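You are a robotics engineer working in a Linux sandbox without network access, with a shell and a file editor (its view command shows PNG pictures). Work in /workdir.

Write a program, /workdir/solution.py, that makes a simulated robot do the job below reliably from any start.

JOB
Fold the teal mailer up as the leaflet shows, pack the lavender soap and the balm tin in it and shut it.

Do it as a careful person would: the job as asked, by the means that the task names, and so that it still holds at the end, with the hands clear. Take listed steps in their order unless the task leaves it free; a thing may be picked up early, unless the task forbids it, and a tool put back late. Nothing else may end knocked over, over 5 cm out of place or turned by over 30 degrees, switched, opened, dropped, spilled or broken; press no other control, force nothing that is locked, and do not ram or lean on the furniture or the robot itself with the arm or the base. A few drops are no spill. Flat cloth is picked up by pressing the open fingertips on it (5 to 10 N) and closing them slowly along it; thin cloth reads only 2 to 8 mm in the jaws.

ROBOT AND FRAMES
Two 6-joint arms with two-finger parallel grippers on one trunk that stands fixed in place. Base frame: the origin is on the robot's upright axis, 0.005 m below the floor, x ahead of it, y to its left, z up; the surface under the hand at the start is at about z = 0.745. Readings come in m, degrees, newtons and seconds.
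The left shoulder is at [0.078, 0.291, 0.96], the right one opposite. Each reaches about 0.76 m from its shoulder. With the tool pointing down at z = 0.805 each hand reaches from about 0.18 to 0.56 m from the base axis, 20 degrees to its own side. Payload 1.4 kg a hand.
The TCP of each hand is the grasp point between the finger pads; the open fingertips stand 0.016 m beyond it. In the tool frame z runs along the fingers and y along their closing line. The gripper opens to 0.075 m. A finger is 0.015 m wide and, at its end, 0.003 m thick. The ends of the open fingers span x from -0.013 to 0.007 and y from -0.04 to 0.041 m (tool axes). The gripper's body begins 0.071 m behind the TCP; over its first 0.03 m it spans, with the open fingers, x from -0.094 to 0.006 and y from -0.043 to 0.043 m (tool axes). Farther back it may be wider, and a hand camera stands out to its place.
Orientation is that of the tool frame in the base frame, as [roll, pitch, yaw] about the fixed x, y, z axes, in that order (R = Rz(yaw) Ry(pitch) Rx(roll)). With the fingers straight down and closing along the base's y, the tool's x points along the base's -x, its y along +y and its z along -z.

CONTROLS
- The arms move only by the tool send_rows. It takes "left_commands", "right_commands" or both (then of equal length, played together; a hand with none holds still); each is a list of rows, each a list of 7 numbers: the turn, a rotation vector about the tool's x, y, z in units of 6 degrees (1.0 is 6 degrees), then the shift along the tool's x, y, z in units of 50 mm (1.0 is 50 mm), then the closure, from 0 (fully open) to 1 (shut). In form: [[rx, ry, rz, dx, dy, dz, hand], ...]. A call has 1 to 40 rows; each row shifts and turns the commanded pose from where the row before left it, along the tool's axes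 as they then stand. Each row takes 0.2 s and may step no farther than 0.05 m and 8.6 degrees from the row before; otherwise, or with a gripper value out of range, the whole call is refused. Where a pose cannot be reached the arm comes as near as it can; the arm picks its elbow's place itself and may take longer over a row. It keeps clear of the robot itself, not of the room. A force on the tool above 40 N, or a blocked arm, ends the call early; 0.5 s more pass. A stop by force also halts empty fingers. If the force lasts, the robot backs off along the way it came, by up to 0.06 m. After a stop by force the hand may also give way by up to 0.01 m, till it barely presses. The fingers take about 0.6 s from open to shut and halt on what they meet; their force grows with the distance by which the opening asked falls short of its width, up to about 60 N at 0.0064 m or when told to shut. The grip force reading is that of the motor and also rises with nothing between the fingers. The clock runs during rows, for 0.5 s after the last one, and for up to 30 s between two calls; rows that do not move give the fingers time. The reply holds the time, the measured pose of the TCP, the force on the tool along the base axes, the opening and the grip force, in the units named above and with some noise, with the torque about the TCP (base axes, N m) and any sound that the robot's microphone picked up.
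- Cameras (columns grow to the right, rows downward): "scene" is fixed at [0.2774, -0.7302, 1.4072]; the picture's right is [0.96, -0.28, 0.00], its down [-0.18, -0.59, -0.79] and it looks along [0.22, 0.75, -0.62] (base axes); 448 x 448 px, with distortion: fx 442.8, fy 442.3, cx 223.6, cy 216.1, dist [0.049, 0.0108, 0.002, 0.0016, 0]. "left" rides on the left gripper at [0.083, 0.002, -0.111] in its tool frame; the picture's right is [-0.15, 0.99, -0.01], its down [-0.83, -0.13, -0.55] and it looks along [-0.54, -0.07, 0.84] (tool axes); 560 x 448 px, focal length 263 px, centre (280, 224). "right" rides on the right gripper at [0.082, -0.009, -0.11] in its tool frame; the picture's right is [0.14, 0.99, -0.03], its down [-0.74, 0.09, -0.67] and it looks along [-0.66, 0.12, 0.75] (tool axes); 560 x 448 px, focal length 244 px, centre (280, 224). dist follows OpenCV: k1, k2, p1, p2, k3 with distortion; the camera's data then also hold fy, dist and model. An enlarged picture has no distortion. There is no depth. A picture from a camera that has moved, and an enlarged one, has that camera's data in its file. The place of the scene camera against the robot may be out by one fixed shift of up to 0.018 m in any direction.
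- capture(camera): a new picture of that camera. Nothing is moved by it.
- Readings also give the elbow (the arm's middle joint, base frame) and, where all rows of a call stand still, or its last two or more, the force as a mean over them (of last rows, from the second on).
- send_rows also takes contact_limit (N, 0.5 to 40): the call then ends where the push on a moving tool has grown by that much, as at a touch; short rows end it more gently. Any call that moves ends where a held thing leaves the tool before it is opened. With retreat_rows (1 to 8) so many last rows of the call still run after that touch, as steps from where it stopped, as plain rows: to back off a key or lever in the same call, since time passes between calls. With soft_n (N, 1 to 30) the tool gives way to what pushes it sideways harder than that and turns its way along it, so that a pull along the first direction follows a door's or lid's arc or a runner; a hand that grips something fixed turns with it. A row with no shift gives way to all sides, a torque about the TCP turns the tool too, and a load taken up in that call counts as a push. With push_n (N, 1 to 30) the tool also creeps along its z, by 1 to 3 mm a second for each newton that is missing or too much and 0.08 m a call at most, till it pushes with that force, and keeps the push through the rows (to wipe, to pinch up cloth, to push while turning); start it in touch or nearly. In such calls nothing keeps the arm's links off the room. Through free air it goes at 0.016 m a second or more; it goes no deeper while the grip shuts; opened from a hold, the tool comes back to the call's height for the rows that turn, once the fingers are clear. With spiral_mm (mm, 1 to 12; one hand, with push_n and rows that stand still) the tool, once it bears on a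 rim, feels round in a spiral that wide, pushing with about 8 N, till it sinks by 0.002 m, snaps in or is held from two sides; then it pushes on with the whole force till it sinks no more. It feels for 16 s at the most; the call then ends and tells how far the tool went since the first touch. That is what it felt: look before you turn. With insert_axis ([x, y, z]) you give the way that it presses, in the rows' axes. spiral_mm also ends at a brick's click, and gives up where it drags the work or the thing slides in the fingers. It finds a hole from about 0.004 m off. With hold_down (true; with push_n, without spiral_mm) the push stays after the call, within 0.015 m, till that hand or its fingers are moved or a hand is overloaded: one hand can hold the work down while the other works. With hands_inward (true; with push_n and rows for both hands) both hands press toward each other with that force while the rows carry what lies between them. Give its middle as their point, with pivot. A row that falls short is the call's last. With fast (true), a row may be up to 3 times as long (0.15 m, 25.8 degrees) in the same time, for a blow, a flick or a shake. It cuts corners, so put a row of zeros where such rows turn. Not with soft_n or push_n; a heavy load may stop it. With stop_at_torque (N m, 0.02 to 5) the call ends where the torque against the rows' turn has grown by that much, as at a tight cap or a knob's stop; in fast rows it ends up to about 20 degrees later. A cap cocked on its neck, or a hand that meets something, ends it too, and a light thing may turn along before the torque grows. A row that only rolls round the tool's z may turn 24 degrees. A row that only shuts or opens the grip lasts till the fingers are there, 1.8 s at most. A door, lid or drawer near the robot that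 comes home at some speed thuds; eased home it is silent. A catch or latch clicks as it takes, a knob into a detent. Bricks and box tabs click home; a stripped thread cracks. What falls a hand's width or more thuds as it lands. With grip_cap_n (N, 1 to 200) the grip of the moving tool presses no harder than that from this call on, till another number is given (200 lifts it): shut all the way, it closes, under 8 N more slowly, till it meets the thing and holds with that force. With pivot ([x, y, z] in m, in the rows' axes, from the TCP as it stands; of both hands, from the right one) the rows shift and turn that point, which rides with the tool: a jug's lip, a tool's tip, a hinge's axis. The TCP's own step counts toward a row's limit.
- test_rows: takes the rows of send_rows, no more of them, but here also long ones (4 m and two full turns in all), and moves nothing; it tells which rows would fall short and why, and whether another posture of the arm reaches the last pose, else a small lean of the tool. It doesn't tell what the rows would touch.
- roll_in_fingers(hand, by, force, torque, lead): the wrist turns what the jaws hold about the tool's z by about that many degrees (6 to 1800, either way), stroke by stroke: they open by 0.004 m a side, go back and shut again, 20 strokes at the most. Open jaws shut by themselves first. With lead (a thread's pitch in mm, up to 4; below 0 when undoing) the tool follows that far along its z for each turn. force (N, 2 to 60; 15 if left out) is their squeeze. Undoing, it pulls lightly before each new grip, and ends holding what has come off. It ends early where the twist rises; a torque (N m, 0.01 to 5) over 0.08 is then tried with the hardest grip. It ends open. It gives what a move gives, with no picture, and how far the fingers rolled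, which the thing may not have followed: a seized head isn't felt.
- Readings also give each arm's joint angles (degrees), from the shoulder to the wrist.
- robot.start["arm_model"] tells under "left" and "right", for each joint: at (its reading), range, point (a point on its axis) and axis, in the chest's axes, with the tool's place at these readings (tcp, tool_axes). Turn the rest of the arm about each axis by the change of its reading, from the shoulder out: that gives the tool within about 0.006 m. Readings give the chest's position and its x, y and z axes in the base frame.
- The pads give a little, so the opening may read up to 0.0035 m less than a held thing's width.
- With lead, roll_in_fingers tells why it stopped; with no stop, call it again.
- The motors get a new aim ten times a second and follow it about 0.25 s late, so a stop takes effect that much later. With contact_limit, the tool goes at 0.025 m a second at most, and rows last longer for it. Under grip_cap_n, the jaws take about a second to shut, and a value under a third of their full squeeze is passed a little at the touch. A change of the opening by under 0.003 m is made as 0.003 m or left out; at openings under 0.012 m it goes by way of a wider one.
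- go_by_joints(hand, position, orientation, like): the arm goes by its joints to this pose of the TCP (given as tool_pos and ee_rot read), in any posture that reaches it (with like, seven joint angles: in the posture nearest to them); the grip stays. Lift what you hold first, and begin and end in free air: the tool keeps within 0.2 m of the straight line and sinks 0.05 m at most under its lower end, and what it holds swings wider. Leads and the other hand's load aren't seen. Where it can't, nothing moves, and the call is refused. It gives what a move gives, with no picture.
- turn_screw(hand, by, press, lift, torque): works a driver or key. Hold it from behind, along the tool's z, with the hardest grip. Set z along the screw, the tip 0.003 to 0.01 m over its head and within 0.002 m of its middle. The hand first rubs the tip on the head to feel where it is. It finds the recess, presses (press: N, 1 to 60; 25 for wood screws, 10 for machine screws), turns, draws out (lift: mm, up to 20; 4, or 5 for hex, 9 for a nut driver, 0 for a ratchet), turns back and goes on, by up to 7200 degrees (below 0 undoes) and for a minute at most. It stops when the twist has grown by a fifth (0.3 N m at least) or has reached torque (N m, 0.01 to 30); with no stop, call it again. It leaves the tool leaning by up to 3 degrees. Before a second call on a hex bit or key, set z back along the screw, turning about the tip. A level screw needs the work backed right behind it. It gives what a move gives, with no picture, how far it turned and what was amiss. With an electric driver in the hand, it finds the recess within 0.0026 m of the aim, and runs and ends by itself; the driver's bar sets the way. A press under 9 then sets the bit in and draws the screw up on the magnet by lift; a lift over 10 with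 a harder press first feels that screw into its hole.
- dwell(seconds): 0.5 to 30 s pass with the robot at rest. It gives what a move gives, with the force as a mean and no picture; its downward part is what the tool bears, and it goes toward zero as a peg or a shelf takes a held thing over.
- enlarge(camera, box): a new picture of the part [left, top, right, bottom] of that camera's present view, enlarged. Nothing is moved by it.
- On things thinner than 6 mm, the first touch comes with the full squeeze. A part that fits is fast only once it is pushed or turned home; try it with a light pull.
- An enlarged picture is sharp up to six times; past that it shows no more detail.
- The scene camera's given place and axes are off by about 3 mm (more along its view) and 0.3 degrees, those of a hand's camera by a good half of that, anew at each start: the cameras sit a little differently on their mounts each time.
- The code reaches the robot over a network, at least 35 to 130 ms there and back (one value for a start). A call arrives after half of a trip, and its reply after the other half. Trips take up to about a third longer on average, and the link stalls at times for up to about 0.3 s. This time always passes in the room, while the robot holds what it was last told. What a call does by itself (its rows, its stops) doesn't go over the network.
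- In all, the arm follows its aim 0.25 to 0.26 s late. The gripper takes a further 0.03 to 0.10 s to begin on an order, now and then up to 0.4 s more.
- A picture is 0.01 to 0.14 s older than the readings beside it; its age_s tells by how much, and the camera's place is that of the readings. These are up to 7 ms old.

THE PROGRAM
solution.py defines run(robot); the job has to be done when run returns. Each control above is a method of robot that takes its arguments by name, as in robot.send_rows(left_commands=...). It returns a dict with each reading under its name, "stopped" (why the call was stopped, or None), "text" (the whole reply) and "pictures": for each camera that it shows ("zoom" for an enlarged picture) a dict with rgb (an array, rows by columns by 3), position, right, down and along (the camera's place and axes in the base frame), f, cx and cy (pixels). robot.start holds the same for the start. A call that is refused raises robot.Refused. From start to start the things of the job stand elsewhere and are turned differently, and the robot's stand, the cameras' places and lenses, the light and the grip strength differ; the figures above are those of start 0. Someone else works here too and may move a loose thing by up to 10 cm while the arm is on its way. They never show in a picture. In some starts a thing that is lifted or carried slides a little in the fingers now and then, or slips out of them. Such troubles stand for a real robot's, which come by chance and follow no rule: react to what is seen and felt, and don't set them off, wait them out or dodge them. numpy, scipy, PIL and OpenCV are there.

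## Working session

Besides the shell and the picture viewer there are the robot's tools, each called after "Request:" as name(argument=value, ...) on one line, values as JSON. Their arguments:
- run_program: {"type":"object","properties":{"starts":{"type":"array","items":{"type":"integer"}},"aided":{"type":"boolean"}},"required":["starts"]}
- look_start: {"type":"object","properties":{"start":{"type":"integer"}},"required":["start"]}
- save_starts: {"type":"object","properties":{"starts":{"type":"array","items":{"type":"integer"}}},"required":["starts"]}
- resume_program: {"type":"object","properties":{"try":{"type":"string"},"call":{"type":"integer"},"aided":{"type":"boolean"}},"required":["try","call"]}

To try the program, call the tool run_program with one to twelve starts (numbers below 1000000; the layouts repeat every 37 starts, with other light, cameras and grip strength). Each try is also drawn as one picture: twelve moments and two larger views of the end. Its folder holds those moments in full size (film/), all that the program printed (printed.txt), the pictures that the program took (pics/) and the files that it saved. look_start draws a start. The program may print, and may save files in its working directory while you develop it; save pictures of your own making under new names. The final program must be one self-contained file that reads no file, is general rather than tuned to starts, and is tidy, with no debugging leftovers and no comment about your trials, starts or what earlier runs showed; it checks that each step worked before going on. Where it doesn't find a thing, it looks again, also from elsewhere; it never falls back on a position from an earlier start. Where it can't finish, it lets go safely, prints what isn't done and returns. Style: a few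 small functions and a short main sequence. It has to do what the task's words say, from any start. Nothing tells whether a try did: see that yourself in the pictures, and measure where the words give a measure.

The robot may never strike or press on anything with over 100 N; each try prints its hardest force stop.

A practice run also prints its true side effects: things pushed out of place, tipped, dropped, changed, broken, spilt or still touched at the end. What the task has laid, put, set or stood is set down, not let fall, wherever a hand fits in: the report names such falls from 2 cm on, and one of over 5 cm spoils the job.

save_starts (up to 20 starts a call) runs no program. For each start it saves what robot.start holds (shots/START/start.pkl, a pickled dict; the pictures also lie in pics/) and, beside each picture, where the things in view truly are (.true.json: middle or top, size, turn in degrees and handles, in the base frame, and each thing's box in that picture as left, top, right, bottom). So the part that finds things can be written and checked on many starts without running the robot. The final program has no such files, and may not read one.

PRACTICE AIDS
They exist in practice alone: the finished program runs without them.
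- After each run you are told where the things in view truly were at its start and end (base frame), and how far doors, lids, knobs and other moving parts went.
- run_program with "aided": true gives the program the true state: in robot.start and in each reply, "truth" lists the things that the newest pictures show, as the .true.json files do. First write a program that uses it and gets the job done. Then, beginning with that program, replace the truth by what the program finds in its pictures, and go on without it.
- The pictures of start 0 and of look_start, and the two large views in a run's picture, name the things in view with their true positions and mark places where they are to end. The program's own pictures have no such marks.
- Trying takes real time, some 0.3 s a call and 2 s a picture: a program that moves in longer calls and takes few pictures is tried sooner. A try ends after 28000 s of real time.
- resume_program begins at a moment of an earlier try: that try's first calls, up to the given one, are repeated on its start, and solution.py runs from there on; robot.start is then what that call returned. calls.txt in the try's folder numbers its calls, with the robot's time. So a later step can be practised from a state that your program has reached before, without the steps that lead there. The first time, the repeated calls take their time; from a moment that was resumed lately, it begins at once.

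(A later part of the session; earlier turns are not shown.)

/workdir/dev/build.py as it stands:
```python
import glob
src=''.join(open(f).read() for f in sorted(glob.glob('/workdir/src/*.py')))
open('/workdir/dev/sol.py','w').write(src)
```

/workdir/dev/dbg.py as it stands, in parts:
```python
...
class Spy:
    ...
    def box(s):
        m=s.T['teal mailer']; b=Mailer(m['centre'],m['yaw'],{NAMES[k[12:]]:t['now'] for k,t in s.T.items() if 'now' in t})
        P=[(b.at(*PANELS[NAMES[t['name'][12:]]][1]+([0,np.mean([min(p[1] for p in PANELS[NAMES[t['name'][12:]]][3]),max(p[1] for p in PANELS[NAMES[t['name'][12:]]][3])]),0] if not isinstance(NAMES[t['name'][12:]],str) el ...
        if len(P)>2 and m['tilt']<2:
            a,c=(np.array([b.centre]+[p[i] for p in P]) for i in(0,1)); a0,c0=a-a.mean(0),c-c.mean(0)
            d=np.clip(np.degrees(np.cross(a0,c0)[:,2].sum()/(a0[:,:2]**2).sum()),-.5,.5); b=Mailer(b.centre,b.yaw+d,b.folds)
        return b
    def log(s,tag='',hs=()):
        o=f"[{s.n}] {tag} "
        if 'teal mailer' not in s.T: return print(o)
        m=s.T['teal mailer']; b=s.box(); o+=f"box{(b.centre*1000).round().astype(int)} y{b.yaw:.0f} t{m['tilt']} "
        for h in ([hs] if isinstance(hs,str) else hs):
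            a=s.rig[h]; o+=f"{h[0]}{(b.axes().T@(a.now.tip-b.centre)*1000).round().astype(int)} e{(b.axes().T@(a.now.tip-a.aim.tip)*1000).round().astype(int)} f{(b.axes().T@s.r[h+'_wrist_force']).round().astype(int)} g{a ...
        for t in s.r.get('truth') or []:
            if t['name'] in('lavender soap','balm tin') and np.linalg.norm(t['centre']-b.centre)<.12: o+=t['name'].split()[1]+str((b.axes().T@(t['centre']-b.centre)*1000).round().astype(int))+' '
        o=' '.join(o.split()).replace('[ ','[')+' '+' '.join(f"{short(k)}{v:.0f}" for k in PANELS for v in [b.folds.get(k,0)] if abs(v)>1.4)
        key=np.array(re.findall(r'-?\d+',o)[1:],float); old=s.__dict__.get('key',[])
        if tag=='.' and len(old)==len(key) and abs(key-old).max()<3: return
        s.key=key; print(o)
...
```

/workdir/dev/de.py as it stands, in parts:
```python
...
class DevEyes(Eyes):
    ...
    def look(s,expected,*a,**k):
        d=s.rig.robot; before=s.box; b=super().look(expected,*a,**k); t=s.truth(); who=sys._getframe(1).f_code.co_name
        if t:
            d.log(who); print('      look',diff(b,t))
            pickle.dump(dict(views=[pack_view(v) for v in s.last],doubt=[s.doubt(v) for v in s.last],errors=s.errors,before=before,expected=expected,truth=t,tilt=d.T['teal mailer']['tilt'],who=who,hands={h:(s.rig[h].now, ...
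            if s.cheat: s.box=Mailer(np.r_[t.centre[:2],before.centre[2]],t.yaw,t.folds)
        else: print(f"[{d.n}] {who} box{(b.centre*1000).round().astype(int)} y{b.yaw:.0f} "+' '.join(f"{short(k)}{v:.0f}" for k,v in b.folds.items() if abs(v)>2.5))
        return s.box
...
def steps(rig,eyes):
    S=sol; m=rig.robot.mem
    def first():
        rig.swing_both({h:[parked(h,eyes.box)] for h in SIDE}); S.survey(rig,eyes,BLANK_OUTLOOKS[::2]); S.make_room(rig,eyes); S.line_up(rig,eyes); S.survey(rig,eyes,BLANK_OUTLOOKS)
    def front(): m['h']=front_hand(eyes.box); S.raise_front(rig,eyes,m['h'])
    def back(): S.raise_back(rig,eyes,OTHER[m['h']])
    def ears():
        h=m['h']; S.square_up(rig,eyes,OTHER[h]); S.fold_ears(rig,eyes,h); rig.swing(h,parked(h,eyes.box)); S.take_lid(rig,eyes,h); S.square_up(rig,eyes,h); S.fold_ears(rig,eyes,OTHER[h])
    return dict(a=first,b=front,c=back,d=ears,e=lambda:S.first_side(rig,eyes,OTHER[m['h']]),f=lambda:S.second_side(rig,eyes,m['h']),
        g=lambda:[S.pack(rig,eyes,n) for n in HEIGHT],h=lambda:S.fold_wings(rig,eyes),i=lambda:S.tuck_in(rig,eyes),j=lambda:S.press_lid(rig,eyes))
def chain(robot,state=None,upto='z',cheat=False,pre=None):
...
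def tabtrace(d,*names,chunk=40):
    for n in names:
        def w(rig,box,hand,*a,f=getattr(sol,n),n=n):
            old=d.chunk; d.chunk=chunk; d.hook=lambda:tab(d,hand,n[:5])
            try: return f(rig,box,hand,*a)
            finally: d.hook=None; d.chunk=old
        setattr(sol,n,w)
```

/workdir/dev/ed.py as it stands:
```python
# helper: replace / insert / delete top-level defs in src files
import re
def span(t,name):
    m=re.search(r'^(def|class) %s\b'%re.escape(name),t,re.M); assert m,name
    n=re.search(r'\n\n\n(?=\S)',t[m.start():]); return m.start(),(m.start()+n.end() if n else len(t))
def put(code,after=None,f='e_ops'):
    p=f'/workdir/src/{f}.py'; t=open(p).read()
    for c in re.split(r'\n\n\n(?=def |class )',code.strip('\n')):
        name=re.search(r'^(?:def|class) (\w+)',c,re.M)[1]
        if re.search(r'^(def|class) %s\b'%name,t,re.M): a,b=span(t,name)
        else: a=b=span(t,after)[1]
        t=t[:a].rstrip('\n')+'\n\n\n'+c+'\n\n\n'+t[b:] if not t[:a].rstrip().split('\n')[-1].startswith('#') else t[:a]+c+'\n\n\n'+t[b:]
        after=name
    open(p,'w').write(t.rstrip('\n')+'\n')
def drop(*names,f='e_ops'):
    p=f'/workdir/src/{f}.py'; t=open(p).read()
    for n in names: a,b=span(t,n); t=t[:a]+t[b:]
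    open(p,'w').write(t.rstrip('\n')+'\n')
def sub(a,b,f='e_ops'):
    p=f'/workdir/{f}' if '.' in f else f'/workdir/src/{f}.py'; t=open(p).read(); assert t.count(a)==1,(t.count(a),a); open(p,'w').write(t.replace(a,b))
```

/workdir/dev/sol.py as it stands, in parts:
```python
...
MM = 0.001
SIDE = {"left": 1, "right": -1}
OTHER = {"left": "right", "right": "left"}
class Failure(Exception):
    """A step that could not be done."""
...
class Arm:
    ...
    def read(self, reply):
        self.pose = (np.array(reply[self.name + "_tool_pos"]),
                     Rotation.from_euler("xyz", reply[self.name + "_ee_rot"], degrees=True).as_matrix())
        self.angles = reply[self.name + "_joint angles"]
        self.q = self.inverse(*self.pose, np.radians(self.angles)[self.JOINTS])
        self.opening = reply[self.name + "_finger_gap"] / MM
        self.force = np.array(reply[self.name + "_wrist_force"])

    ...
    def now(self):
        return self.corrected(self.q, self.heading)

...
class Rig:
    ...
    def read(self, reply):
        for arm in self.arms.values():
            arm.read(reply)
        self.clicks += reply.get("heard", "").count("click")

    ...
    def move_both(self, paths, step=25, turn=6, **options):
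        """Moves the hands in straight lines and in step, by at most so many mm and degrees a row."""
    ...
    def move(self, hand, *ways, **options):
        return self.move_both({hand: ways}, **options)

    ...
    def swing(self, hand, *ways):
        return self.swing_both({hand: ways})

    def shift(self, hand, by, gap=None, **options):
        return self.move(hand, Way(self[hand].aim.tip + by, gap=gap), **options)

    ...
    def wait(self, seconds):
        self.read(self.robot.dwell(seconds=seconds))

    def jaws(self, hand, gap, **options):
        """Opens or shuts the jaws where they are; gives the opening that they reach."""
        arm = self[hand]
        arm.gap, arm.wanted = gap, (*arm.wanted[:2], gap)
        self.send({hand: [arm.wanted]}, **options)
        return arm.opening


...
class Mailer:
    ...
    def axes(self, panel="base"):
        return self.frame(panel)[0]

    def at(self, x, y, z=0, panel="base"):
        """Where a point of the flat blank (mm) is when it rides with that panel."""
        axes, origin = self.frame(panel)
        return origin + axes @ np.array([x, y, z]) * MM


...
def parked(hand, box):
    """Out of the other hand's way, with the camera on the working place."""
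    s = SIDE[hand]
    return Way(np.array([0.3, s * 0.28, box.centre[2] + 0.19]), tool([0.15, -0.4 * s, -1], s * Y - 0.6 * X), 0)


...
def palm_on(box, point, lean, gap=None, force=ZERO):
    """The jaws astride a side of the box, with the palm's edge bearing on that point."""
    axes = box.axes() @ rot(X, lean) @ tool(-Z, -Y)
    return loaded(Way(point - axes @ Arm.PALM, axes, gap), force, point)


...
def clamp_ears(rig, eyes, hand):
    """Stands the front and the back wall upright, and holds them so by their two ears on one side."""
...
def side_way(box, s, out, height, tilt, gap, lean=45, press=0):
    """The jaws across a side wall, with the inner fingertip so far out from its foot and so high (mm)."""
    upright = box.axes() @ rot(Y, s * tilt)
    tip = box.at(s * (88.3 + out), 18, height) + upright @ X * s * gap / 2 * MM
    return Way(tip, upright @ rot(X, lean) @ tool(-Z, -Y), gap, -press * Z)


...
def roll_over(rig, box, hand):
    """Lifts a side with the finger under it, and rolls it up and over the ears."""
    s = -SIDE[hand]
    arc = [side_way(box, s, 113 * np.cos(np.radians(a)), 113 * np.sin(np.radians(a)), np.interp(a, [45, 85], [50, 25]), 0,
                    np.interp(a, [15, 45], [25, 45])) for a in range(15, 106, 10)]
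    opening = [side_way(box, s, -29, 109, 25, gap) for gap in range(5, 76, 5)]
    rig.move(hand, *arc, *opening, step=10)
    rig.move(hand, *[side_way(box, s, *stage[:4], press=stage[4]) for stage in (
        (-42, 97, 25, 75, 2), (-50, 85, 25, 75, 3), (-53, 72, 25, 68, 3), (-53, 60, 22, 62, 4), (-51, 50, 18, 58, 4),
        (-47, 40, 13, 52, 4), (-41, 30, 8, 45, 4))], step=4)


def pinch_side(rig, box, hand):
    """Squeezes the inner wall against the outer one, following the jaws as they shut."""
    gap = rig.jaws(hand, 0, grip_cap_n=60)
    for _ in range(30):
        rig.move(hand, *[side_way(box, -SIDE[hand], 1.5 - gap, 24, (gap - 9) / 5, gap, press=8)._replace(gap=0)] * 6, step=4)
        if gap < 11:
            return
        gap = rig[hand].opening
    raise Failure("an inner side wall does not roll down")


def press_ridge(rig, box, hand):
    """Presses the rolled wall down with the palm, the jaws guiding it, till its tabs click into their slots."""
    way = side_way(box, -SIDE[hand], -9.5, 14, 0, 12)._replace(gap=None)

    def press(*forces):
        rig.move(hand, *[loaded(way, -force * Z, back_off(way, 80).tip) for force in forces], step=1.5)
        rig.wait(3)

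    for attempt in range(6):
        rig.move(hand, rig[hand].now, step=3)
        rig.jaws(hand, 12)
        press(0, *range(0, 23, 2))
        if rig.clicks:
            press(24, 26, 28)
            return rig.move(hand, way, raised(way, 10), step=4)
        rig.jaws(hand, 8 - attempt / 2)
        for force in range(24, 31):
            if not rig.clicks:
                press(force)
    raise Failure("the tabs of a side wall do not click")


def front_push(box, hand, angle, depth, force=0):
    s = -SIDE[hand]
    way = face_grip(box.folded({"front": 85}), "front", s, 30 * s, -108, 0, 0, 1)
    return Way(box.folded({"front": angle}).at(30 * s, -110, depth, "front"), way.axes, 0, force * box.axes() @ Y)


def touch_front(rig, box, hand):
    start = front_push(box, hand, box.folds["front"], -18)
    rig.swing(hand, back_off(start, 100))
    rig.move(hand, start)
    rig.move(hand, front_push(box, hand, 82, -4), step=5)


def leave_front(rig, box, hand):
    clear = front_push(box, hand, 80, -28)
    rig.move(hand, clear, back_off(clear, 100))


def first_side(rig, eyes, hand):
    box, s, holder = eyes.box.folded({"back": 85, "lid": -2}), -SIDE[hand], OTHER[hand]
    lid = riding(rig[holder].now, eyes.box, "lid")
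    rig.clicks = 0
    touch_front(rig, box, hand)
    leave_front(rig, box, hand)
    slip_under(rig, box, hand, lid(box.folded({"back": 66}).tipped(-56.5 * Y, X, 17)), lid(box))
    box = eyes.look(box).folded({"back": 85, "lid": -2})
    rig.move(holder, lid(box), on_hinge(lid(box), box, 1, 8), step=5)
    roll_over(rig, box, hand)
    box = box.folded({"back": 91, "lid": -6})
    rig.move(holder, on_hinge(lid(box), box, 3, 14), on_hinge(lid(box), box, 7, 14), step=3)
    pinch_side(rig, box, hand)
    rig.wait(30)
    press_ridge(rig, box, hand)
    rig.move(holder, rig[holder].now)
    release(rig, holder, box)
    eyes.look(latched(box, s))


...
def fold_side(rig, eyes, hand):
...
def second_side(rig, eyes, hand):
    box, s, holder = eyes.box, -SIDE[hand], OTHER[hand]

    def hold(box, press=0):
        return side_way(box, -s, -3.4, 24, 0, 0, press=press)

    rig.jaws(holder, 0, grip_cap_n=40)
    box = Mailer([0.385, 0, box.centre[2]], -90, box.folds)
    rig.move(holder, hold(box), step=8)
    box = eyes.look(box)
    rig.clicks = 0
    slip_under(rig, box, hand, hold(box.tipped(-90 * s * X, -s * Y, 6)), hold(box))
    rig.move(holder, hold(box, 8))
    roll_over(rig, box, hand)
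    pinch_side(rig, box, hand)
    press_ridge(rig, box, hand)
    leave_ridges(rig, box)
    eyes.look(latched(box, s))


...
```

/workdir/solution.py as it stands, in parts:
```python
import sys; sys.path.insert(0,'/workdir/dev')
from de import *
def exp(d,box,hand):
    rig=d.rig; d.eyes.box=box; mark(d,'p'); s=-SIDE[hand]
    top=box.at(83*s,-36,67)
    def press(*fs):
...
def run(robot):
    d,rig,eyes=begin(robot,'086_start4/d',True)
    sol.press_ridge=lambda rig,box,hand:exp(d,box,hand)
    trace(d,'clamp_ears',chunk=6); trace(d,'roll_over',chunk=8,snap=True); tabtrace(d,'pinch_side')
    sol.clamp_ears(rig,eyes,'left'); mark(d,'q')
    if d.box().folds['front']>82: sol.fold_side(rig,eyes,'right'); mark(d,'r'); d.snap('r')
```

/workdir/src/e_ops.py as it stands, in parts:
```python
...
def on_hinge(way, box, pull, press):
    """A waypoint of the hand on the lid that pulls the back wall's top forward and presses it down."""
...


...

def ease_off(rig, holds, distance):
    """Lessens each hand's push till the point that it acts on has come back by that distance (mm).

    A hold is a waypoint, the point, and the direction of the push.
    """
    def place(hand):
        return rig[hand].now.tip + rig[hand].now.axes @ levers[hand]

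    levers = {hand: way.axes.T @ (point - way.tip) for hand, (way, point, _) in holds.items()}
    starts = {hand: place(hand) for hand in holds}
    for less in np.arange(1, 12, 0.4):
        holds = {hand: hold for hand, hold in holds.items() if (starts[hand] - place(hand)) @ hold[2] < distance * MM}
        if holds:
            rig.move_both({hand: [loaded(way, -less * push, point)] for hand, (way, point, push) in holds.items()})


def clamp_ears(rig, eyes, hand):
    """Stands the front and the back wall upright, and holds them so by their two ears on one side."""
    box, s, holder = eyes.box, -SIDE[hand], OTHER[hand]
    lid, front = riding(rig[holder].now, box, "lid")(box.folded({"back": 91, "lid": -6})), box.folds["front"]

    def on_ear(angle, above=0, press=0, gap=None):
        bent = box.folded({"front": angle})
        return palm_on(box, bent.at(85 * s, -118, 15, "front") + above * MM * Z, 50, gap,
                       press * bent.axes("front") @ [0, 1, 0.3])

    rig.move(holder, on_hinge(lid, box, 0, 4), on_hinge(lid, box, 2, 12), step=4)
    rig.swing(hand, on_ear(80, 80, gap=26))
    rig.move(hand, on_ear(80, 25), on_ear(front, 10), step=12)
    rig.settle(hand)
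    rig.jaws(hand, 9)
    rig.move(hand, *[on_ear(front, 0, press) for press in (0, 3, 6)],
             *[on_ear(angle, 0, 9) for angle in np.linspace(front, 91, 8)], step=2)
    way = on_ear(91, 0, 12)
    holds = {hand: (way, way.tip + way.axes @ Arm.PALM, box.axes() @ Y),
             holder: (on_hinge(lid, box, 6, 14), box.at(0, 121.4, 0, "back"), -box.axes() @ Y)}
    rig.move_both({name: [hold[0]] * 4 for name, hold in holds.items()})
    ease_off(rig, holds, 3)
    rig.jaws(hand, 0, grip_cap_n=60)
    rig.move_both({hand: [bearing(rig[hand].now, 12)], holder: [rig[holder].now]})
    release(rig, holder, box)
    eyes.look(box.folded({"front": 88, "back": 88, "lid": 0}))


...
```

Request:
resume_program(try="086_start4", call=218, aided=true)

```text
start 4: the program ran to its end; ended at 404 s after 88 calls; force stops 0; side effects: gift left back ear is still touched; gift right inner is still touched; gift left front ear is still touched; picture: runs/097_start4/film.png
truly, at the start (base frame, m): teal mailer middle [0.373, -0.005, 0.741], turned 58.0 degrees; lavender soap middle [0.335, -0.278, 0.75], turned 53.0 degrees; teal mailer inside top [0.369, -0.003, 0.742], turned 58.0 degrees; balm tin middle [0.356, 0.276, 0.749], turned -57.0 degrees; teal mailer right back ear middle [0.357, 0.134, 0.741], turned to 0.0 degrees (shut 90.0, open 0.0); teal mailer left front ear middle [0.388, -0.145, 0.741], turned to -0.0 degrees (shut 90.0, open 0.0); teal mailer left wall top middle [0.289, -0.138, 0.741], turned to 0.0 degrees (shut 90.0, open 0.0); teal mailer left inner wall middle [0.27, -0.168, 0.741], turned to 0.0 degrees (shut 90.0, open 0.0); teal mailer left outer wall middle [0.308, -0.108, 0.741], turned to -0.0 degrees (shut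 90.0, open 0.0); teal mailer right lid wing middle [0.277, 0.174, 0.741], turned to 0.0 degrees (shut 90.0, open 0.0); teal mailer right outer wall middle [0.437, 0.097, 0.741], turned to -0.0 degrees (shut 90.0, open 0.0); teal mailer right wall top middle [0.456, 0.127, 0.741], turned to 0.0 degrees (shut 90.0, open 0.0); teal mailer right inner wall middle [0.475, 0.157, 0.741], turned to 0.0 degrees (shut 90.0, open 0.0); teal mailer back wall middle [0.297, 0.042, 0.741], turned to -0.0 degrees (shut 90.0, open 0.0); teal mailer lid middle [0.223, 0.089, 0.741], turned to -0.0 degrees (shut 90.0, open 0.0); teal mailer front wall middle [0.448, -0.053, 0.741], turned to 0.0 degrees (shut 90.0, open 0.0)
truly, at the end (base frame, m): teal mailer middle [0.385, -0.001, 0.741], turned -89.0 degrees; lavender soap middle [0.462, -0.372, 0.75], turned 0.0 degrees; teal mailer inside top [0.389, -0.001, 0.742], turned -89.0 degrees; balm tin middle [0.464, 0.38, 0.749], turned -58.0 degrees; teal mailer right outer wall middle [0.386, -0.09, 0.773], turned to 89.6 degrees (shut 90.0, open 0.0); teal mailer right inner wall middle [0.386, -0.079, 0.777], turned to 108.8 degrees (shut 90.0, open 0.0); teal mailer left back ear middle [0.415, 0.084, 0.771], turned to 89.1 degrees (shut 90.0, open 0.0); teal mailer right front ear middle [0.355, -0.087, 0.771], turned to 89.5 degrees (shut 90.0, open 0.0); teal mailer right wall top middle [0.386, -0.087, 0.807], turned to 63.5 degrees (shut 90.0, open 0.0); teal mailer left outer wall middle [0.384, 0.12, 0.741], turned to 0.7 degrees (shut 90.0, open 0.0); teal mailer left front ear middle [0.354, 0.084, 0.771], turned to 88.8 degrees (shut 90.0, open 0.0); teal mailer left wall top middle [0.384, 0.156, 0.742], turned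 to 0.0 degrees (shut 90.0, open 0.0); teal mailer back wall middle [0.441, -0.001, 0.773], turned to 91.3 degrees (shut 90.0, open 0.0); teal mailer left lid wing middle [0.441, 0.1, 0.861], turned to 0.0 degrees (shut 90.0, open 0.0); teal mailer front wall middle [0.329, -0.002, 0.773], turned to 91.2 degrees (shut 90.0, open 0.0); teal mailer right lid wing middle [0.444, -0.102, 0.861], turned to -1.5 degrees (shut 90.0, open 0.0)
truly, parts that move: teal mailer right back ear turns from 90 (shut) to 0 (open) degrees: 0 at the start, 0 to 90.4 on the way, 89.5 at the end; teal mailer left front ear turns from 90 (shut) to 0 (open) degrees: -0 at the start, -0 to 92.9 on the way, 88.8 at the end; teal mailer left wall top turns from 90 (shut) to 0 (open) degrees: 0 at the start, 0 to 0 on the way, 0 at the end; teal mailer left inner wall turns from 90 (shut) to 0 (open) degrees: 0 at the start, 0 to 0 on the way, -0 at the end; teal mailer left outer wall turns from 90 (shut) to 0 (open) degrees: -0 at the start, -0 to 6 on the way, 0.7 at the end; teal mailer right lid wing turns from 90 (shut) to 0 (open) degrees: 0 at the start, -6.7 to 0.4 on the way, -1.5 at the end; teal mailer right outer wall turns from 90 (shut) to 0 (open) degrees: -0 at the start, -0 to 90.5 on the way, 89.6 at the end; teal mailer right wall top turns from 90 (shut) to 0 (open) degrees: 0 at the start, 0 to 70.2 on the way, 63.5 at the end
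```

```bash
cd /workdir && dev/lg 1
```

```text
=== 097_start4
> clamp_ears
[222] . box[384 -2 741] y-91 r[59 72 142] e[1 3 -3] f[-2 1 10] g2.2 F56 B83 L4
[223] . box[384 -2 741] y-91 r[60 70 141] e[2 2 -3] f[-2 2 14] g2.2 F56 B84 L2
[224] . box[384 -2 741] y-90 l[-213 -17 119] e[-131 -33 26] f[-1 1 1] g26.4 F56 B92 L-8
[225] . box[384 -2 741] y-90 l[-83 10 87] e[-2 -6 -5] f[1 0 1] g26.4 F56 B92 L-8
[226] . box[384 -2 741] y-90 l[-84 6 30] e[-2 16 11] f[1 1 1] g26.4 F56 B92 L-8
[227] . box[384 -2 741] y-90 l[-84 -11 18] e[-2 -1 -1] f[0 0 2] g26.4 F56 B92 L-8
[229] . box[384 -2 741] y-90 l[-82 -9 19] e[0 1 0] f[-2 0 0] g10.3 F56 B92 L-8
[230] . box[384 -3 741] y-90 l[-82 -5 14] e[1 -33 3] f[-2 -2 4] g8.8 F59 B92 L-8
[231] . box[384 -3 741] y-90 l[-83 8 15] e[0 -20 5] f[0 -1 3] g8.8 F71 B92 L-8
[232] . box[384 -3 741] y-90 l[-82 15 14] e[0 -13 3] f[1 -2 5] g8.8 F78 B92 L-8
[233] . box[383 -3 741] y-90 l[-83 25 12] e[0 -4 1] f[-1 0 6] g8.8 F86 B92 L-8
[234] . box[383 -3 741] y-90 l[-82 31 10] e[0 2 -1] f[1 -1 7] g8.8 F92 B92 L-8
[235] . box[383 -3 741] y-90 l[-82 31 9] e[1 2 -1] f[-1 -3 11] g8.8 r[59 61 140] e[2 -9 -4] f[-3 5 14] g2.2 F92 B92 L-7
[241] . box[383 -3 741] y-90 l[-82 30 9] e[1 1 -2] f[0 0 11] g8.8 r[60 62 141] e[2 -7 -4] f[-1 4 15] g2.2 F92 B92 L-7
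[243] . box[383 -3 741] y-90 l[-81 30 9] e[1 1 -2] f[0 0 12] g8.8 F92 B92 L-8
[252] . box[383 -3 741] y-90 l[-80 27 8] e[3 -1 -3] f[0 2 14] g8.8 F92 B92 L-8
[253] . box[383 -3 741] y-90 l[-83 28 8] e[0 -1 -3] f[-2 -1 16] g2.2 F92 B92 L-8
[254] . box[383 -3 741] y-90 l[-84 30 9] e[-1 2 1] f[-2 -3 18] g2.2 r[60 64 142] e[0 1 1] f[1 0 6] g2.2 F92 B92 L-8
[255] . box[383 -3 741] y-90 r[58 66 144] e[-2 3 3] f[1 -2 2] g2.2 F92 B92 L-8
[257] . box[383 -3 741] y-90 r[58 65 143] e[-1 2 3] f[1 -1 1] g40.0 F92 B92 L-3
[258] . box[383 -3 741] y-90 r[123 75 213] e[-1 3 -3] f[1 -3 0] g40.0 F92 B92 L-3
[259] . box[383 -3 741] y-90 r[260 -57 196] e[-18 24 11] f[0 1 0] g0.9 F92 B92 L-3
[260] . box[383 -3 741] y-90 r[277 -82 184] e[-1 -2 0] f[1 0 0] g0.9 F92 B92 L-3
[263] clamp_ears box[383 -3 741] y-90 F92 B92 L-3 | d[-0.7 0.6 -0. ] dy0.0 F87/92 <q 263>
> roll_over
[273] . box[383 -3 741] y-91 r[179 21 63] e[82 -2 -25] f[1 0 -2] g0.9 F92 B92 L-3 o+33 t+11 i+10
[274] . box[383 -3 741] y-91 r[113 23 105] e[16 0 17] f[1 0 -1] g0.9 F92 B92 L-3 o+77 t+7 i+6 w+-2
[275] . box[383 -2 741] y-90 r[75 29 104] e[-23 7 17] f[2 0 2] g14.7 F92 B92 L-4 t+24 i+19 w+-7
[276] . box[383 -2 741] y-90 r[88 27 97] e[-9 5 9] f[1 0 1] g55.0 F92 B92 L-5 t+25 i+21 w+-6
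[277] . box[384 -2 741] y-90 r[98 26 91] e[0 5 3] f[1 0 2] g74.6 F92 B92 L-5 t+25 i+21 w+-6
[278] . box[384 -2 741] y-90 r[82 25 67] e[8 3 46] f[2 0 4] g74.6 F92 B92 L-8 t+28 i+50 w+-5
[279] . box[384 -2 741] y-90 r[73 23 40] e[-1 2 19] f[1 1 3] g61.8 F91 B92 L-8 t+26 w+-2
[280] . box[383 -2 741] y-90 r[77 13 15] e[3 -9 -6] f[2 -3 7] g45.3 F91 B92 L-8 t+26 i+120 w+-2
[282] pinch tab 82.0,2.8 o90.5 t55 F91 B91 g8.6/58N tip[87 9 18] f[-4 2 5]
[283] pinch tab 82.1,2.4 o90.4 t59 F91 B91 g8.4/58N tip[88 9 18] f[-1 -2 8] <p 283>
[287] !up tab 81.4,2.4 o90.4 t60 F91 B91 g9.9/2N tip[87 10 18] f[3 -6 8]
[289] !0 tab 81.6,1.9 o90.4 t64 F91 B91 g9.9/2N tip[88 12 18] f[2 -7 11]
[291] !8 tab 81.8,1.6 o90.1 t67 F91 B91 g9.9/2N tip[88 11 17] f[2 -8 18]
[293] !14 tab 81.6,1.4 o90.0 t69 F91 B91 g9.9/1N tip[89 10 16] f[2 -6 23]
[295] !18 tab 81.7,1.3 o89.9 t70 F91 B91 g9.9/3N tip[89 10 15] f[2 -5 25]
[298] !4 tab 81.4,1.3 o89.9 t70 F91 B91 g9.9/3N tip[88 11 17] f[2 -8 15]
[300] !0 tab 81.4,1.3 o89.9 t70 F91 B91 g9.9/3N tip[88 12 18] f[2 -7 12]
[302] !up tab 73.5,2.7 o89.6 t64 F91 B91 g19.8/0N tip[86 15 22] f[0 -1 -2]
[305] fold_side box[385 -1 741] y-89 F91 B91 L-8 t+64 i+109 w+-2 | d[-0.5 1.4 0. ] dy0.2 F89/91 L-2/-8 t+89/64 i+90/109 <r 305>
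```

```bash
cd /workdir && PYTHONPATH=dev python3 - <<'E'
from ed import *
put('''
def creep(rig, hand, ways, point, shift):
    """Goes through the waypoints only till a point that rides with the hand has made this shift."""
    arm = rig[hand]
    lever = arm.now.axes.T @ (point - arm.now.tip)
    for way in ways:
        if (arm.now.tip + arm.now.axes @ lever - point - shift) @ shift < 0:
            rig.move(hand, way)
''','bearing')
drop('ease_off')
t=open('src/e_ops.py').read(); a=t.index('    way = on_ear(91, 0, 12)'); b=t.index('    rig.jaws(hand, 0, grip_cap_n=60)',a)
sub(t[a:b],'''    back = box.axes() @ Y
    rig.move_both({hand: [on_ear(91, 0, 12)] * 4, holder: [on_hinge(lid, box, 5, 12)] * 4})
    creep(rig, holder, [on_hinge(lid, box, pull, 12) for pull in np.arange(4, -3, -0.3)], box.at(0, 121.4, 0, "back"), 6 * MM * back)
    creep(rig, hand, [on_ear(91 - k, 0, max(10 - k, 4)) for k in range(20)], box.at(85 * s, -41, 61), -5 * MM * back)
''')
E
python3 dev/build.py; sed -i "s/trace(d,'clamp_ears',chunk=6)/trace(d,'creep')/" solution.py; sed -i 's/abs(key-old).max()<3/abs(key-old).max()<2/' dev/dbg.py
```

```text
(no output)
```

Request:
resume_program(try="086_start4", call=218, aided=true)

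```text
start 4: the program ran to its end; ended at 411 s after 92 calls; force stops 0; side effects: gift left back ear is still touched; gift right inner is still touched; gift left front ear is still touched; picture: runs/098_start4/film.png
truly, at the start (base frame, m): teal mailer middle [0.373, -0.005, 0.741], turned 58.0 degrees; lavender soap middle [0.335, -0.278, 0.75], turned 53.0 degrees; teal mailer inside top [0.369, -0.003, 0.742], turned 58.0 degrees; balm tin middle [0.356, 0.276, 0.749], turned -57.0 degrees; teal mailer right back ear middle [0.357, 0.134, 0.741], turned to 0.0 degrees (shut 90.0, open 0.0); teal mailer left front ear middle [0.388, -0.145, 0.741], turned to -0.0 degrees (shut 90.0, open 0.0); teal mailer left wall top middle [0.289, -0.138, 0.741], turned to 0.0 degrees (shut 90.0, open 0.0); teal mailer left inner wall middle [0.27, -0.168, 0.741], turned to 0.0 degrees (shut 90.0, open 0.0); teal mailer left outer wall middle [0.308, -0.108, 0.741], turned to -0.0 degrees (shut 90.0, open 0.0); teal mailer right lid wing middle [0.277, 0.174, 0.741], turned to 0.0 degrees (shut 90.0, open 0.0); teal mailer right outer wall middle [0.437, 0.097, 0.741], turned to -0.0 degrees (shut 90.0, open 0.0); teal mailer right wall top middle [0.456, 0.127, 0.741], turned to 0.0 degrees (shut 90.0, open 0.0); teal mailer right inner wall middle [0.475, 0.157, 0.741], turned to 0.0 degrees (shut 90.0, open 0.0); teal mailer back wall middle [0.297, 0.042, 0.741], turned to -0.0 degrees (shut 90.0, open 0.0); teal mailer lid middle [0.223, 0.089, 0.741], turned to -0.0 degrees (shut 90.0, open 0.0); teal mailer front wall middle [0.448, -0.053, 0.741], turned to 0.0 degrees (shut 90.0, open 0.0)
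truly, at the end (base frame, m): teal mailer middle [0.386, 0.0, 0.741], turned -89.0 degrees; lavender soap middle [0.462, -0.372, 0.75], turned 0.0 degrees; teal mailer inside top [0.39, 0.0, 0.742], turned -89.0 degrees; balm tin middle [0.464, 0.38, 0.749], turned -58.0 degrees; teal mailer right outer wall middle [0.389, -0.089, 0.773], turned to 89.8 degrees (shut 90.0, open 0.0); teal mailer right inner wall middle [0.388, -0.079, 0.777], turned to 110.6 degrees (shut 90.0, open 0.0); teal mailer left back ear middle [0.415, 0.085, 0.771], turned to 90.3 degrees (shut 90.0, open 0.0); teal mailer right front ear middle [0.355, -0.086, 0.773], turned to 89.6 degrees (shut 90.0, open 0.0); teal mailer right wall top middle [0.388, -0.086, 0.807], turned to 63.2 degrees (shut 90.0, open 0.0); teal mailer left front ear middle [0.351, 0.084, 0.773], turned to 90.2 degrees (shut 90.0, open 0.0); teal mailer left outer wall middle [0.384, 0.12, 0.741], turned to 0.7 degrees (shut 90.0, open 0.0); teal mailer left wall top middle [0.383, 0.156, 0.742], turned to 0.0 degrees (shut 90.0, open 0.0); teal mailer back wall middle [0.442, 0.001, 0.773], turned to 91.3 degrees (shut 90.0, open 0.0); teal mailer left lid wing middle [0.441, 0.102, 0.861], turned to 0.0 degrees (shut 90.0, open 0.0); teal mailer front wall middle [0.328, -0.002, 0.773], turned to 86.6 degrees (shut 90.0, open 0.0); teal mailer right lid wing middle [0.446, -0.1, 0.861], turned to -1.5 degrees (shut 90.0, open 0.0)
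truly, parts that move: teal mailer right back ear turns from 90 (shut) to 0 (open) degrees: 0 at the start, 0 to 91.3 on the way, 89.5 at the end; teal mailer left front ear turns from 90 (shut) to 0 (open) degrees: -0 at the start, -0 to 91.8 on the way, 90.2 at the end; teal mailer left wall top turns from 90 (shut) to 0 (open) degrees: 0 at the start, 0 to 0 on the way, 0 at the end; teal mailer left inner wall turns from 90 (shut) to 0 (open) degrees: 0 at the start, 0 to 0 on the way, -0 at the end; teal mailer left outer wall turns from 90 (shut) to 0 (open) degrees: -0 at the start, -0 to 6.2 on the way, 0.7 at the end; teal mailer right lid wing turns from 90 (shut) to 0 (open) degrees: 0 at the start, -3.9 to 0.4 on the way, -1.5 at the end; teal mailer right outer wall turns from 90 (shut) to 0 (open) degrees: -0 at the start, -0 to 90.4 on the way, 89.8 at the end; teal mailer right wall top turns from 90 (shut) to 0 (open) degrees: 0 at the start, 0 to 70.2 on the way, 63.2 at the end
```

```bash
cd /workdir && dev/lg 1
```

```text
=== 098_start4
> creep
[232] . box[384 -2 741] y-90 r[60 61 141] e[1 -7 -3] f[-3 3 11] g2.2 F92 B92 L-8
[233] . box[384 -2 741] y-90 r[60 62 141] e[1 -7 -3] f[-2 3 13] g2.2 F92 B92 L-8
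[235] . box[384 -2 741] y-90 r[61 63 141] e[2 -6 -3] f[-2 2 11] g2.2 F92 B92 L-8
[236] . box[384 -2 741] y-90 r[60 62 141] e[1 -6 -3] f[-2 4 12] g2.2 F92 B92 L-8
[237] . box[384 -2 741] y-90 r[61 63 141] e[2 -5 -3] f[-2 2 12] g2.2 F92 B92 L-8
[239] . box[384 -2 741] y-90 r[61 63 142] e[2 -5 -3] f[0 2 10] g2.2 F92 B92 L-8
[240] . box[384 -2 741] y-90 r[61 63 142] e[2 -5 -3] f[-1 0 12] g2.2 F92 B92 L-8
[241] . box[384 -2 741] y-90 r[61 64 142] e[2 -5 -3] f[0 2 13] g2.2 F92 B92 L-8
[243] . box[384 -2 741] y-90 r[61 64 142] e[2 -4 -3] f[-1 0 10] g2.2 F92 B92 L-8
[245] . box[384 -2 741] y-90 r[61 65 142] e[2 -4 -3] f[-2 1 12] g2.2 F92 B92 L-8
[247] . box[384 -2 741] y-90 r[61 65 142] e[2 -3 -3] f[0 -1 11] g2.2 F92 B92 L-8
> creep
[249] . box[384 -2 741] y-90 l[-81 30 10] e[1 2 -1] f[0 -3 9] g8.8 F92 B92 L-7
[250] . box[384 -2 741] y-90 l[-81 30 10] e[1 3 -1] f[0 -1 8] g8.8 F92 B92 L-7
[251] . box[384 -2 741] y-90 l[-81 30 11] e[1 4 0] f[0 2 3] g8.8 F92 B92 L-7
[253] . box[384 -2 741] y-90 l[-82 28 12] e[0 4 0] f[1 2 2] g8.8 F90 B92 L-7
[254] . box[384 -2 741] y-90 l[-82 26 12] e[0 4 0] f[0 1 3] g8.8 F89 B92 L-7
[255] . box[384 -2 741] y-90 l[-82 25 12] e[0 4 0] f[1 2 2] g8.8 F87 B92 L-7
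[264] clamp_ears box[384 -2 741] y-90 F86 B92 L-3 | d[ 0.2 0.5 -0. ] dy0.1 <q 264>
> roll_over
[273] . box[384 -2 741] y-90 r[179 19 65] e[83 -3 -23] f[1 -1 -2] g0.7 F87 B92 L-3 o+33 t+11 i+10
[274] . box[384 -2 741] y-90 r[113 22 105] e[16 0 18] f[0 0 0] g0.7 F87 B92 L-3 o+78 t+6 i+5
[275] . box[384 -2 741] y-90 r[72 28 104] e[-24 6 17] f[1 0 1] g14.5 F87 B92 L-3 t+24 i+15 w+-4
[276] . box[384 -2 741] y-90 r[88 26 96] e[-9 5 8] f[0 1 1] g54.8 F87 B92 L-3 t+26 i+15 w+-4
[277] . box[384 -2 741] y-90 r[96 27 92] e[0 5 4] f[1 0 2] g75.0 F87 B92 L-3 t+26 i+15 w+-4
[278] . box[384 -2 741] y-90 r[83 23 66] e[10 2 44] f[2 -1 2] g75.0 F87 B92 L-4 t+36 i+40 w+-4
[279] . box[384 -2 741] y-90 r[73 19 38] e[0 -2 17] f[0 0 3] g62.3 F87 B92 L-4 t+36 i+79 w+-3
[280] . box[384 -2 741] y-90 r[75 11 15] e[2 -10 -7] f[0 -2 5] g45.5 F86 B92 L-4 t+36 i+110 w+-3
[282] pinch tab 82.0,2.5 o90.4 t58 F86 B91 g8.8/55N tip[86 6 17] f[-4 3 4] <p 283>
[287] !up tab 81.8,2.2 o90.4 t61 F86 B91 g9.9/2N tip[87 10 18] f[2 -5 6]
[289] !0 tab 81.5,1.8 o90.4 t65 F86 B91 g9.9/2N tip[88 12 18] f[2 -7 9]
[291] !8 tab 81.8,1.6 o90.1 t67 F86 B91 g9.7/2N tip[88 11 17] f[2 -6 16]
[293] !14 tab 81.7,1.4 o90.0 t69 F86 B91 g9.9/2N tip[89 10 16] f[0 -4 19]
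[295] !18 tab 81.5,1.3 o89.9 t70 F86 B91 g9.9/2N tip[89 10 15] f[2 -3 23]
[298] !4 tab 81.5,1.3 o89.9 t70 F86 B91 g9.9/3N tip[88 11 17] f[2 -6 14]
[300] !0 tab 81.4,1.3 o89.9 t70 F87 B91 g9.9/3N tip[88 12 18] f[3 -7 11]
 # 301 {'stopped': 'stopped in row 1 (right hand): the held thing left the tool; the commanded pose is now the measured one'}
[306] !up tab 75.3,2.4 o89.8 t63 F87 B91 g19.8/1N tip[88 13 21] f[-1 0 -2]
[309] fold_side box[386 0 741] y-89 F87 B91 L-4 t+63 i+111 w+-3 | d[-0.1 1.2 0. ] dy-0.0 t+90/63 i+90/111 <r 309>
```

```bash
cd /workdir && PYTHONPATH=dev python3 - <<'E'
from ed import *
sub('''    creep(rig, holder, [on_hinge(lid, box, pull, 12) for pull in np.arange(4, -3, -0.3)], box.at(0, 121.4, 0, "back"), 6 * MM * back)
''','''    creep(rig, holder, [on_hinge(lid._replace(tip=lid.tip + k * MM * back), box, max(4 - k / 2, 0), max(10 - k, 4)) for k in range(20)], box.at(0, 121.4, 0, "back"), 9 * MM * back)
''')
E
python3 dev/build.py
```

```text
(no output)
```

Request:
resume_program(try="086_start4", call=218, aided=true)

```text
start 4: the program ran to its end; ended at 398 s after 78 calls; force stops 0; side effects: gift left back ear is still touched; gift left front ear is still touched; picture: runs/099_start4/film.png
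truly, at the start (base frame, m): teal mailer middle [0.373, -0.005, 0.741], turned 58.0 degrees; lavender soap middle [0.335, -0.278, 0.75], turned 53.0 degrees; teal mailer inside top [0.369, -0.003, 0.742], turned 58.0 degrees; balm tin middle [0.356, 0.276, 0.749], turned -57.0 degrees; teal mailer right back ear middle [0.357, 0.134, 0.741], turned to 0.0 degrees (shut 90.0, open 0.0); teal mailer left front ear middle [0.388, -0.145, 0.741], turned to -0.0 degrees (shut 90.0, open 0.0); teal mailer left wall top middle [0.289, -0.138, 0.741], turned to 0.0 degrees (shut 90.0, open 0.0); teal mailer left inner wall middle [0.27, -0.168, 0.741], turned to 0.0 degrees (shut 90.0, open 0.0); teal mailer left outer wall middle [0.308, -0.108, 0.741], turned to -0.0 degrees (shut 90.0, open 0.0); teal mailer right lid wing middle [0.277, 0.174, 0.741], turned to 0.0 degrees (shut 90.0, open 0.0); teal mailer right outer wall middle [0.437, 0.097, 0.741], turned to -0.0 degrees (shut 90.0, open 0.0); teal mailer right wall top middle [0.456, 0.127, 0.741], turned to 0.0 degrees (shut 90.0, open 0.0); teal mailer right inner wall middle [0.475, 0.157, 0.741], turned to 0.0 degrees (shut 90.0, open 0.0); teal mailer back wall middle [0.297, 0.042, 0.741], turned to -0.0 degrees (shut 90.0, open 0.0); teal mailer lid middle [0.223, 0.089, 0.741], turned to -0.0 degrees (shut 90.0, open 0.0); teal mailer front wall middle [0.448, -0.053, 0.741], turned to 0.0 degrees (shut 90.0, open 0.0)
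truly, at the end (base frame, m): teal mailer middle [0.387, 0.0, 0.741], turned -89.0 degrees; lavender soap middle [0.462, -0.372, 0.75], turned 0.0 degrees; teal mailer inside top [0.391, 0.0, 0.742], turned -89.0 degrees; balm tin middle [0.464, 0.38, 0.749], turned -58.0 degrees; teal mailer right outer wall middle [0.389, -0.088, 0.773], turned to 89.6 degrees (shut 90.0, open 0.0); teal mailer left back ear middle [0.417, 0.086, 0.772], turned to 90.2 degrees (shut 90.0, open 0.0); teal mailer right wall top middle [0.389, -0.085, 0.806], turned to 89.5 degrees (shut 90.0, open 0.0); teal mailer right front ear middle [0.356, -0.086, 0.773], turned to 89.5 degrees (shut 90.0, open 0.0); teal mailer left front ear middle [0.352, 0.084, 0.773], turned to 89.8 degrees (shut 90.0, open 0.0); teal mailer left outer wall middle [0.384, 0.121, 0.741], turned to 0.7 degrees (shut 90.0, open 0.0); teal mailer left wall top middle [0.383, 0.157, 0.742], turned to 0.0 degrees (shut 90.0, open 0.0); teal mailer back wall middle [0.444, 0.002, 0.774], turned to 89.7 degrees (shut 90.0, open 0.0); teal mailer right lid wing middle [0.449, -0.099, 0.861], turned to 0.4 degrees (shut 90.0, open 0.0); teal mailer left lid wing middle [0.444, 0.103, 0.861], turned to 0.0 degrees (shut 90.0, open 0.0); teal mailer front wall middle [0.329, -0.001, 0.773], turned to 86.9 degrees (shut 90.0, open 0.0); teal mailer left inner wall middle [0.382, 0.192, 0.742], turned to -0.0 degrees (shut 90.0, open 0.0)
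truly, parts that move: teal mailer right back ear turns from 90 (shut) to 0 (open) degrees: 0 at the start, 0 to 90.4 on the way, 89.5 at the end; teal mailer left front ear turns from 90 (shut) to 0 (open) degrees: -0 at the start, -0 to 92.3 on the way, 89.8 at the end; teal mailer left wall top turns from 90 (shut) to 0 (open) degrees: 0 at the start, 0 to 0 on the way, 0 at the end; teal mailer left inner wall turns from 90 (shut) to 0 (open) degrees: 0 at the start, 0 to 0 on the way, -0 at the end; teal mailer left outer wall turns from 90 (shut) to 0 (open) degrees: -0 at the start, -0 to 6 on the way, 0.7 at the end; teal mailer right lid wing turns from 90 (shut) to 0 (open) degrees: 0 at the start, 0 to 0.4 on the way, 0.4 at the end; teal mailer right outer wall turns from 90 (shut) to 0 (open) degrees: -0 at the start, -0 to 90.4 on the way, 89.6 at the end; teal mailer right wall top turns from 90 (shut) to 0 (open) degrees: 0 at the start, 0 to 99.3 on the way, 89.5 at the end
```

```bash
cd /workdir && dev/lg 1
```

```text
=== 099_start4
> creep
[232] . box[384 -2 741] y-90 r[59 61 142] e[0 -7 -3] f[-3 3 10] g2.2 F92 B92 L-8
[234] . box[384 -2 741] y-90 r[59 62 142] e[1 -8 -2] f[0 2 8] g2.2 F92 B92 L-8
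[235] . box[384 -2 741] y-90 r[60 63 142] e[1 -8 -2] f[1 0 9] g2.2 F92 B92 L-8
[236] . box[384 -2 741] y-90 r[60 65 142] e[1 -8 -2] f[1 0 6] g2.2 F92 B92 L-8
[238] . box[384 -2 741] y-90 r[60 68 143] e[1 -6 -1] f[1 -1 5] g2.2 F92 B91 L-7
> creep
[240] . box[384 -2 741] y-90 l[-81 30 10] e[1 2 -1] f[0 -3 11] g8.8 F92 B90 L-6
[241] . box[384 -2 741] y-90 l[-81 30 10] e[1 4 -1] f[0 0 9] g8.8 F92 B90 L-6
[242] . box[384 -2 741] y-90 l[-81 30 11] e[1 4 -1] f[2 2 4] g8.8 F92 B90 L-6
[244] . box[384 -2 741] y-90 l[-82 28 12] e[0 5 0] f[1 1 3] g8.8 F91 B90 L-6
[245] . box[384 -2 741] y-90 l[-82 27 12] e[0 5 0] f[1 1 2] g8.8 F89 B90 L-6
[246] . box[384 -2 741] y-90 l[-82 25 13] e[0 4 1] f[-1 1 2] g8.8 F88 B90 L-6
[254] clamp_ears box[384 -2 741] y-90 F87 B90 L-3 | d[-0. 0.2 0. ] dy-0.1 F83/87 <q 254>
> roll_over
[263] . box[384 -2 741] y-90 r[180 20 63] e[84 -2 -25] f[1 0 -1] g0.7 F87 B90 L-3 o+32 t+11 i+10
[264] . box[384 -2 741] y-90 r[111 23 106] e[15 1 19] f[1 0 -1] g0.7 F87 B90 L-3 o+78 t+7 i+6
[265] . box[384 -2 741] y-90 r[73 27 104] e[-24 5 17] f[0 0 2] g14.5 F87 B90 L-3 t+25 i+14
[266] . box[384 -2 741] y-90 r[88 27 97] e[-9 5 9] f[1 0 2] g55.0 F87 B90 L-3 t+28 i+12
[267] . box[384 -2 741] y-90 r[97 26 91] e[0 4 3] f[0 -1 1] g75.0 F87 B90 L-3 t+29 i+12
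[268] . box[384 -2 741] y-90 r[85 19 60] e[12 -3 39] f[2 -1 2] g75.0 F87 B90 L-3 t+67 i+12
[269] . box[384 -2 741] y-90 r[75 14 32] e[2 -8 11] f[2 -1 3] g62.0 F87 B90 L-3 t+99 i+18
[270] . box[384 -2 741] y-90 r[75 12 11] e[2 -10 -10] f[0 -1 2] g45.3 F87 B90 L-3 t+99 i+47
[272] pinch tab 82.1,1.2 o89.9 t71 F87 B90 g8.8/58N tip[86 7 16] f[-3 1 5]
[273] pinch tab 82.1,0.9 o90.0 t74 F87 B90 g8.6/58N tip[87 6 15] f[-1 -1 8] <p 273>
 # 276 {'heard': 'click, click'}
[277] !up tab 82.0,0.0 o90.4 t81 F87 B90 g9.7/3N tip[87 8 16] f[3 -6 6]
[279] !0 tab 82.0,0.0 o90.4 t81 F87 B90 g9.7/3N tip[87 8 16] f[2 -6 10]
[281] !8 tab 82.0,-0.3 o90.4 t83 F87 B90 g9.5/3N tip[87 8 15] f[1 -5 14]
[283] !14 tab 82.1,-1.0 o90.2 t90 F87 B90 g9.5/2N tip[88 7 13] f[0 -5 17]
[285] !18 tab 82.1,-1.1 o90.2 t91 F87 B90 g9.5/2N tip[88 7 13] f[0 -3 22]
[288] !4 tab 82.1,-1.1 o90.3 t91 F87 B90 g9.5/3N tip[87 9 15] f[1 -5 12]
[290] !0 tab 82.1,-1.1 o90.4 t91 F87 B90 g9.5/3N tip[87 9 15] f[1 -6 7]
[292] !up tab 80.9,-0.9 o89.6 t90 F87 B90 g19.6/0N tip[89 15 23] f[1 0 -2]
[295] fold_side box[387 0 741] y-89 F87 B90 L-3 | d[-2.2 0.8 0. ] dy-0.1 <r 295>
```

```bash
cd /workdir
PYTHONPATH=dev python3 - <<'E'
from ed import *
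sub('9 * MM * back)','11 * MM * back)')
sub('box.at(s * (88.3 + out), 18, height)','box.at(s * (88.3 + out), 20, height)')
sub('''(-42, 97, 25, 75, 2), (-50, 85, 25, 75, 3), (-53, 72, 25, 68, 3), (-53, 60, 22, 62, 4), (-51, 50, 18, 58, 4),
        (-47, 40, 13, 52, 4), (-41, 30, 8, 45, 4))''','''(-42, 97, 25, 75, 2), (-50, 85, 25, 75, 3), (-53, 72, 25, 68, 3), (-53, 60, 22, 62, 3), (-51, 50, 18, 58, 3),
        (-47, 40, 13, 52, 2.5), (-41, 30, 8, 45, 2))''')
drop('front_push','touch_front','leave_front','first_side','second_side','leave_ridges')
put('''
def pinch_side(rig, box, hand):
    """Squeezes the inner wall against the outer one, following the jaws as they shut."""
    gap = rig.jaws(hand, 0, grip_cap_n=60)
    for _ in range(15):
        if gap < 11:
            return
        rig.move(hand, *[side_way(box, -SIDE[hand], 1.5 - gap, 24, (gap - 9) / 5, gap, press=6)._replace(gap=0)] * 6, step=4)
        gap = rig[hand].opening
    raise Failure("an inner side wall does not roll down")


def press_ridge(rig, box, hand):
    """Presses the rolled wall down with the palm, the jaws guiding it, till its tabs click into their slots."""
    def on_ridge(press, above=0):
        return palm_on(box, box.at(-84 * SIDE[hand], -38, 67 + above), 45, None, -press * Z)

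    for gap, press in ((9.7, 16), (9.4, 20), (9.7, 22), (9.1, 24)):
        rig.move(hand, rig[hand].now._replace(axes=on_ridge(0).axes))
        rig.jaws(hand, 13)
        rig.move(hand, on_ridge(0, 10), step=3)
        rig.jaws(hand, gap)
        rig.move(hand, *map(on_ridge, range(0, press + 1, 2)), step=1.5)
        rig.wait(3)
        rig.move(hand, on_ridge(12))
        if rig.clicks:
            return rig.jaws(hand, 0)
        rig.move(hand, on_ridge(6), on_ridge(0))
    raise Failure("the tabs of a side wall do not click")


def leave_side(rig, box, hand):
    rig.move(hand, rig[hand].now)
    rig.jaws(hand, 26)
    rig.shift(hand, box.axes() @ [0, -25, 75] * MM)
    rig.swing(hand, parked(hand, box))
''')
sub('''    rig.clicks = 0
    slip_under''','''    rig.clicks = 0
    slip_under''')
sub('''e=lambda:S.first_side(rig,eyes,OTHER[m['h']]),f=lambda:S.second_side(rig,eyes,m['h']),''','e=side1,f=side2,','dev/de.py')
sub('''    return dict(a=first''','''    def side1(): S.clamp_ears(rig,eyes,OTHER[m['h']]); S.fold_side(rig,eyes,m['h'])
    def side2():
        o=OTHER[m['h']]; S.leave_side(rig,eyes.box,o); eyes.look(eyes.box); S.fold_side(rig,eyes,o); [S.leave_side(rig,eyes.box,h) for h in SIDE]; eyes.look(eyes.box)
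    return dict(a=first''','dev/de.py')
E
python3 dev/build.py; cat > solution.py <<'E'
import sys; sys.path.insert(0,'/workdir/dev')
from de import *
def pre(d): tabtrace(d,'pinch_side','press_ridge')
def run(robot):
    chain(robot,'086_start4/d','z',cheat=True,pre=pre)
E
```

```text
(no output)
```

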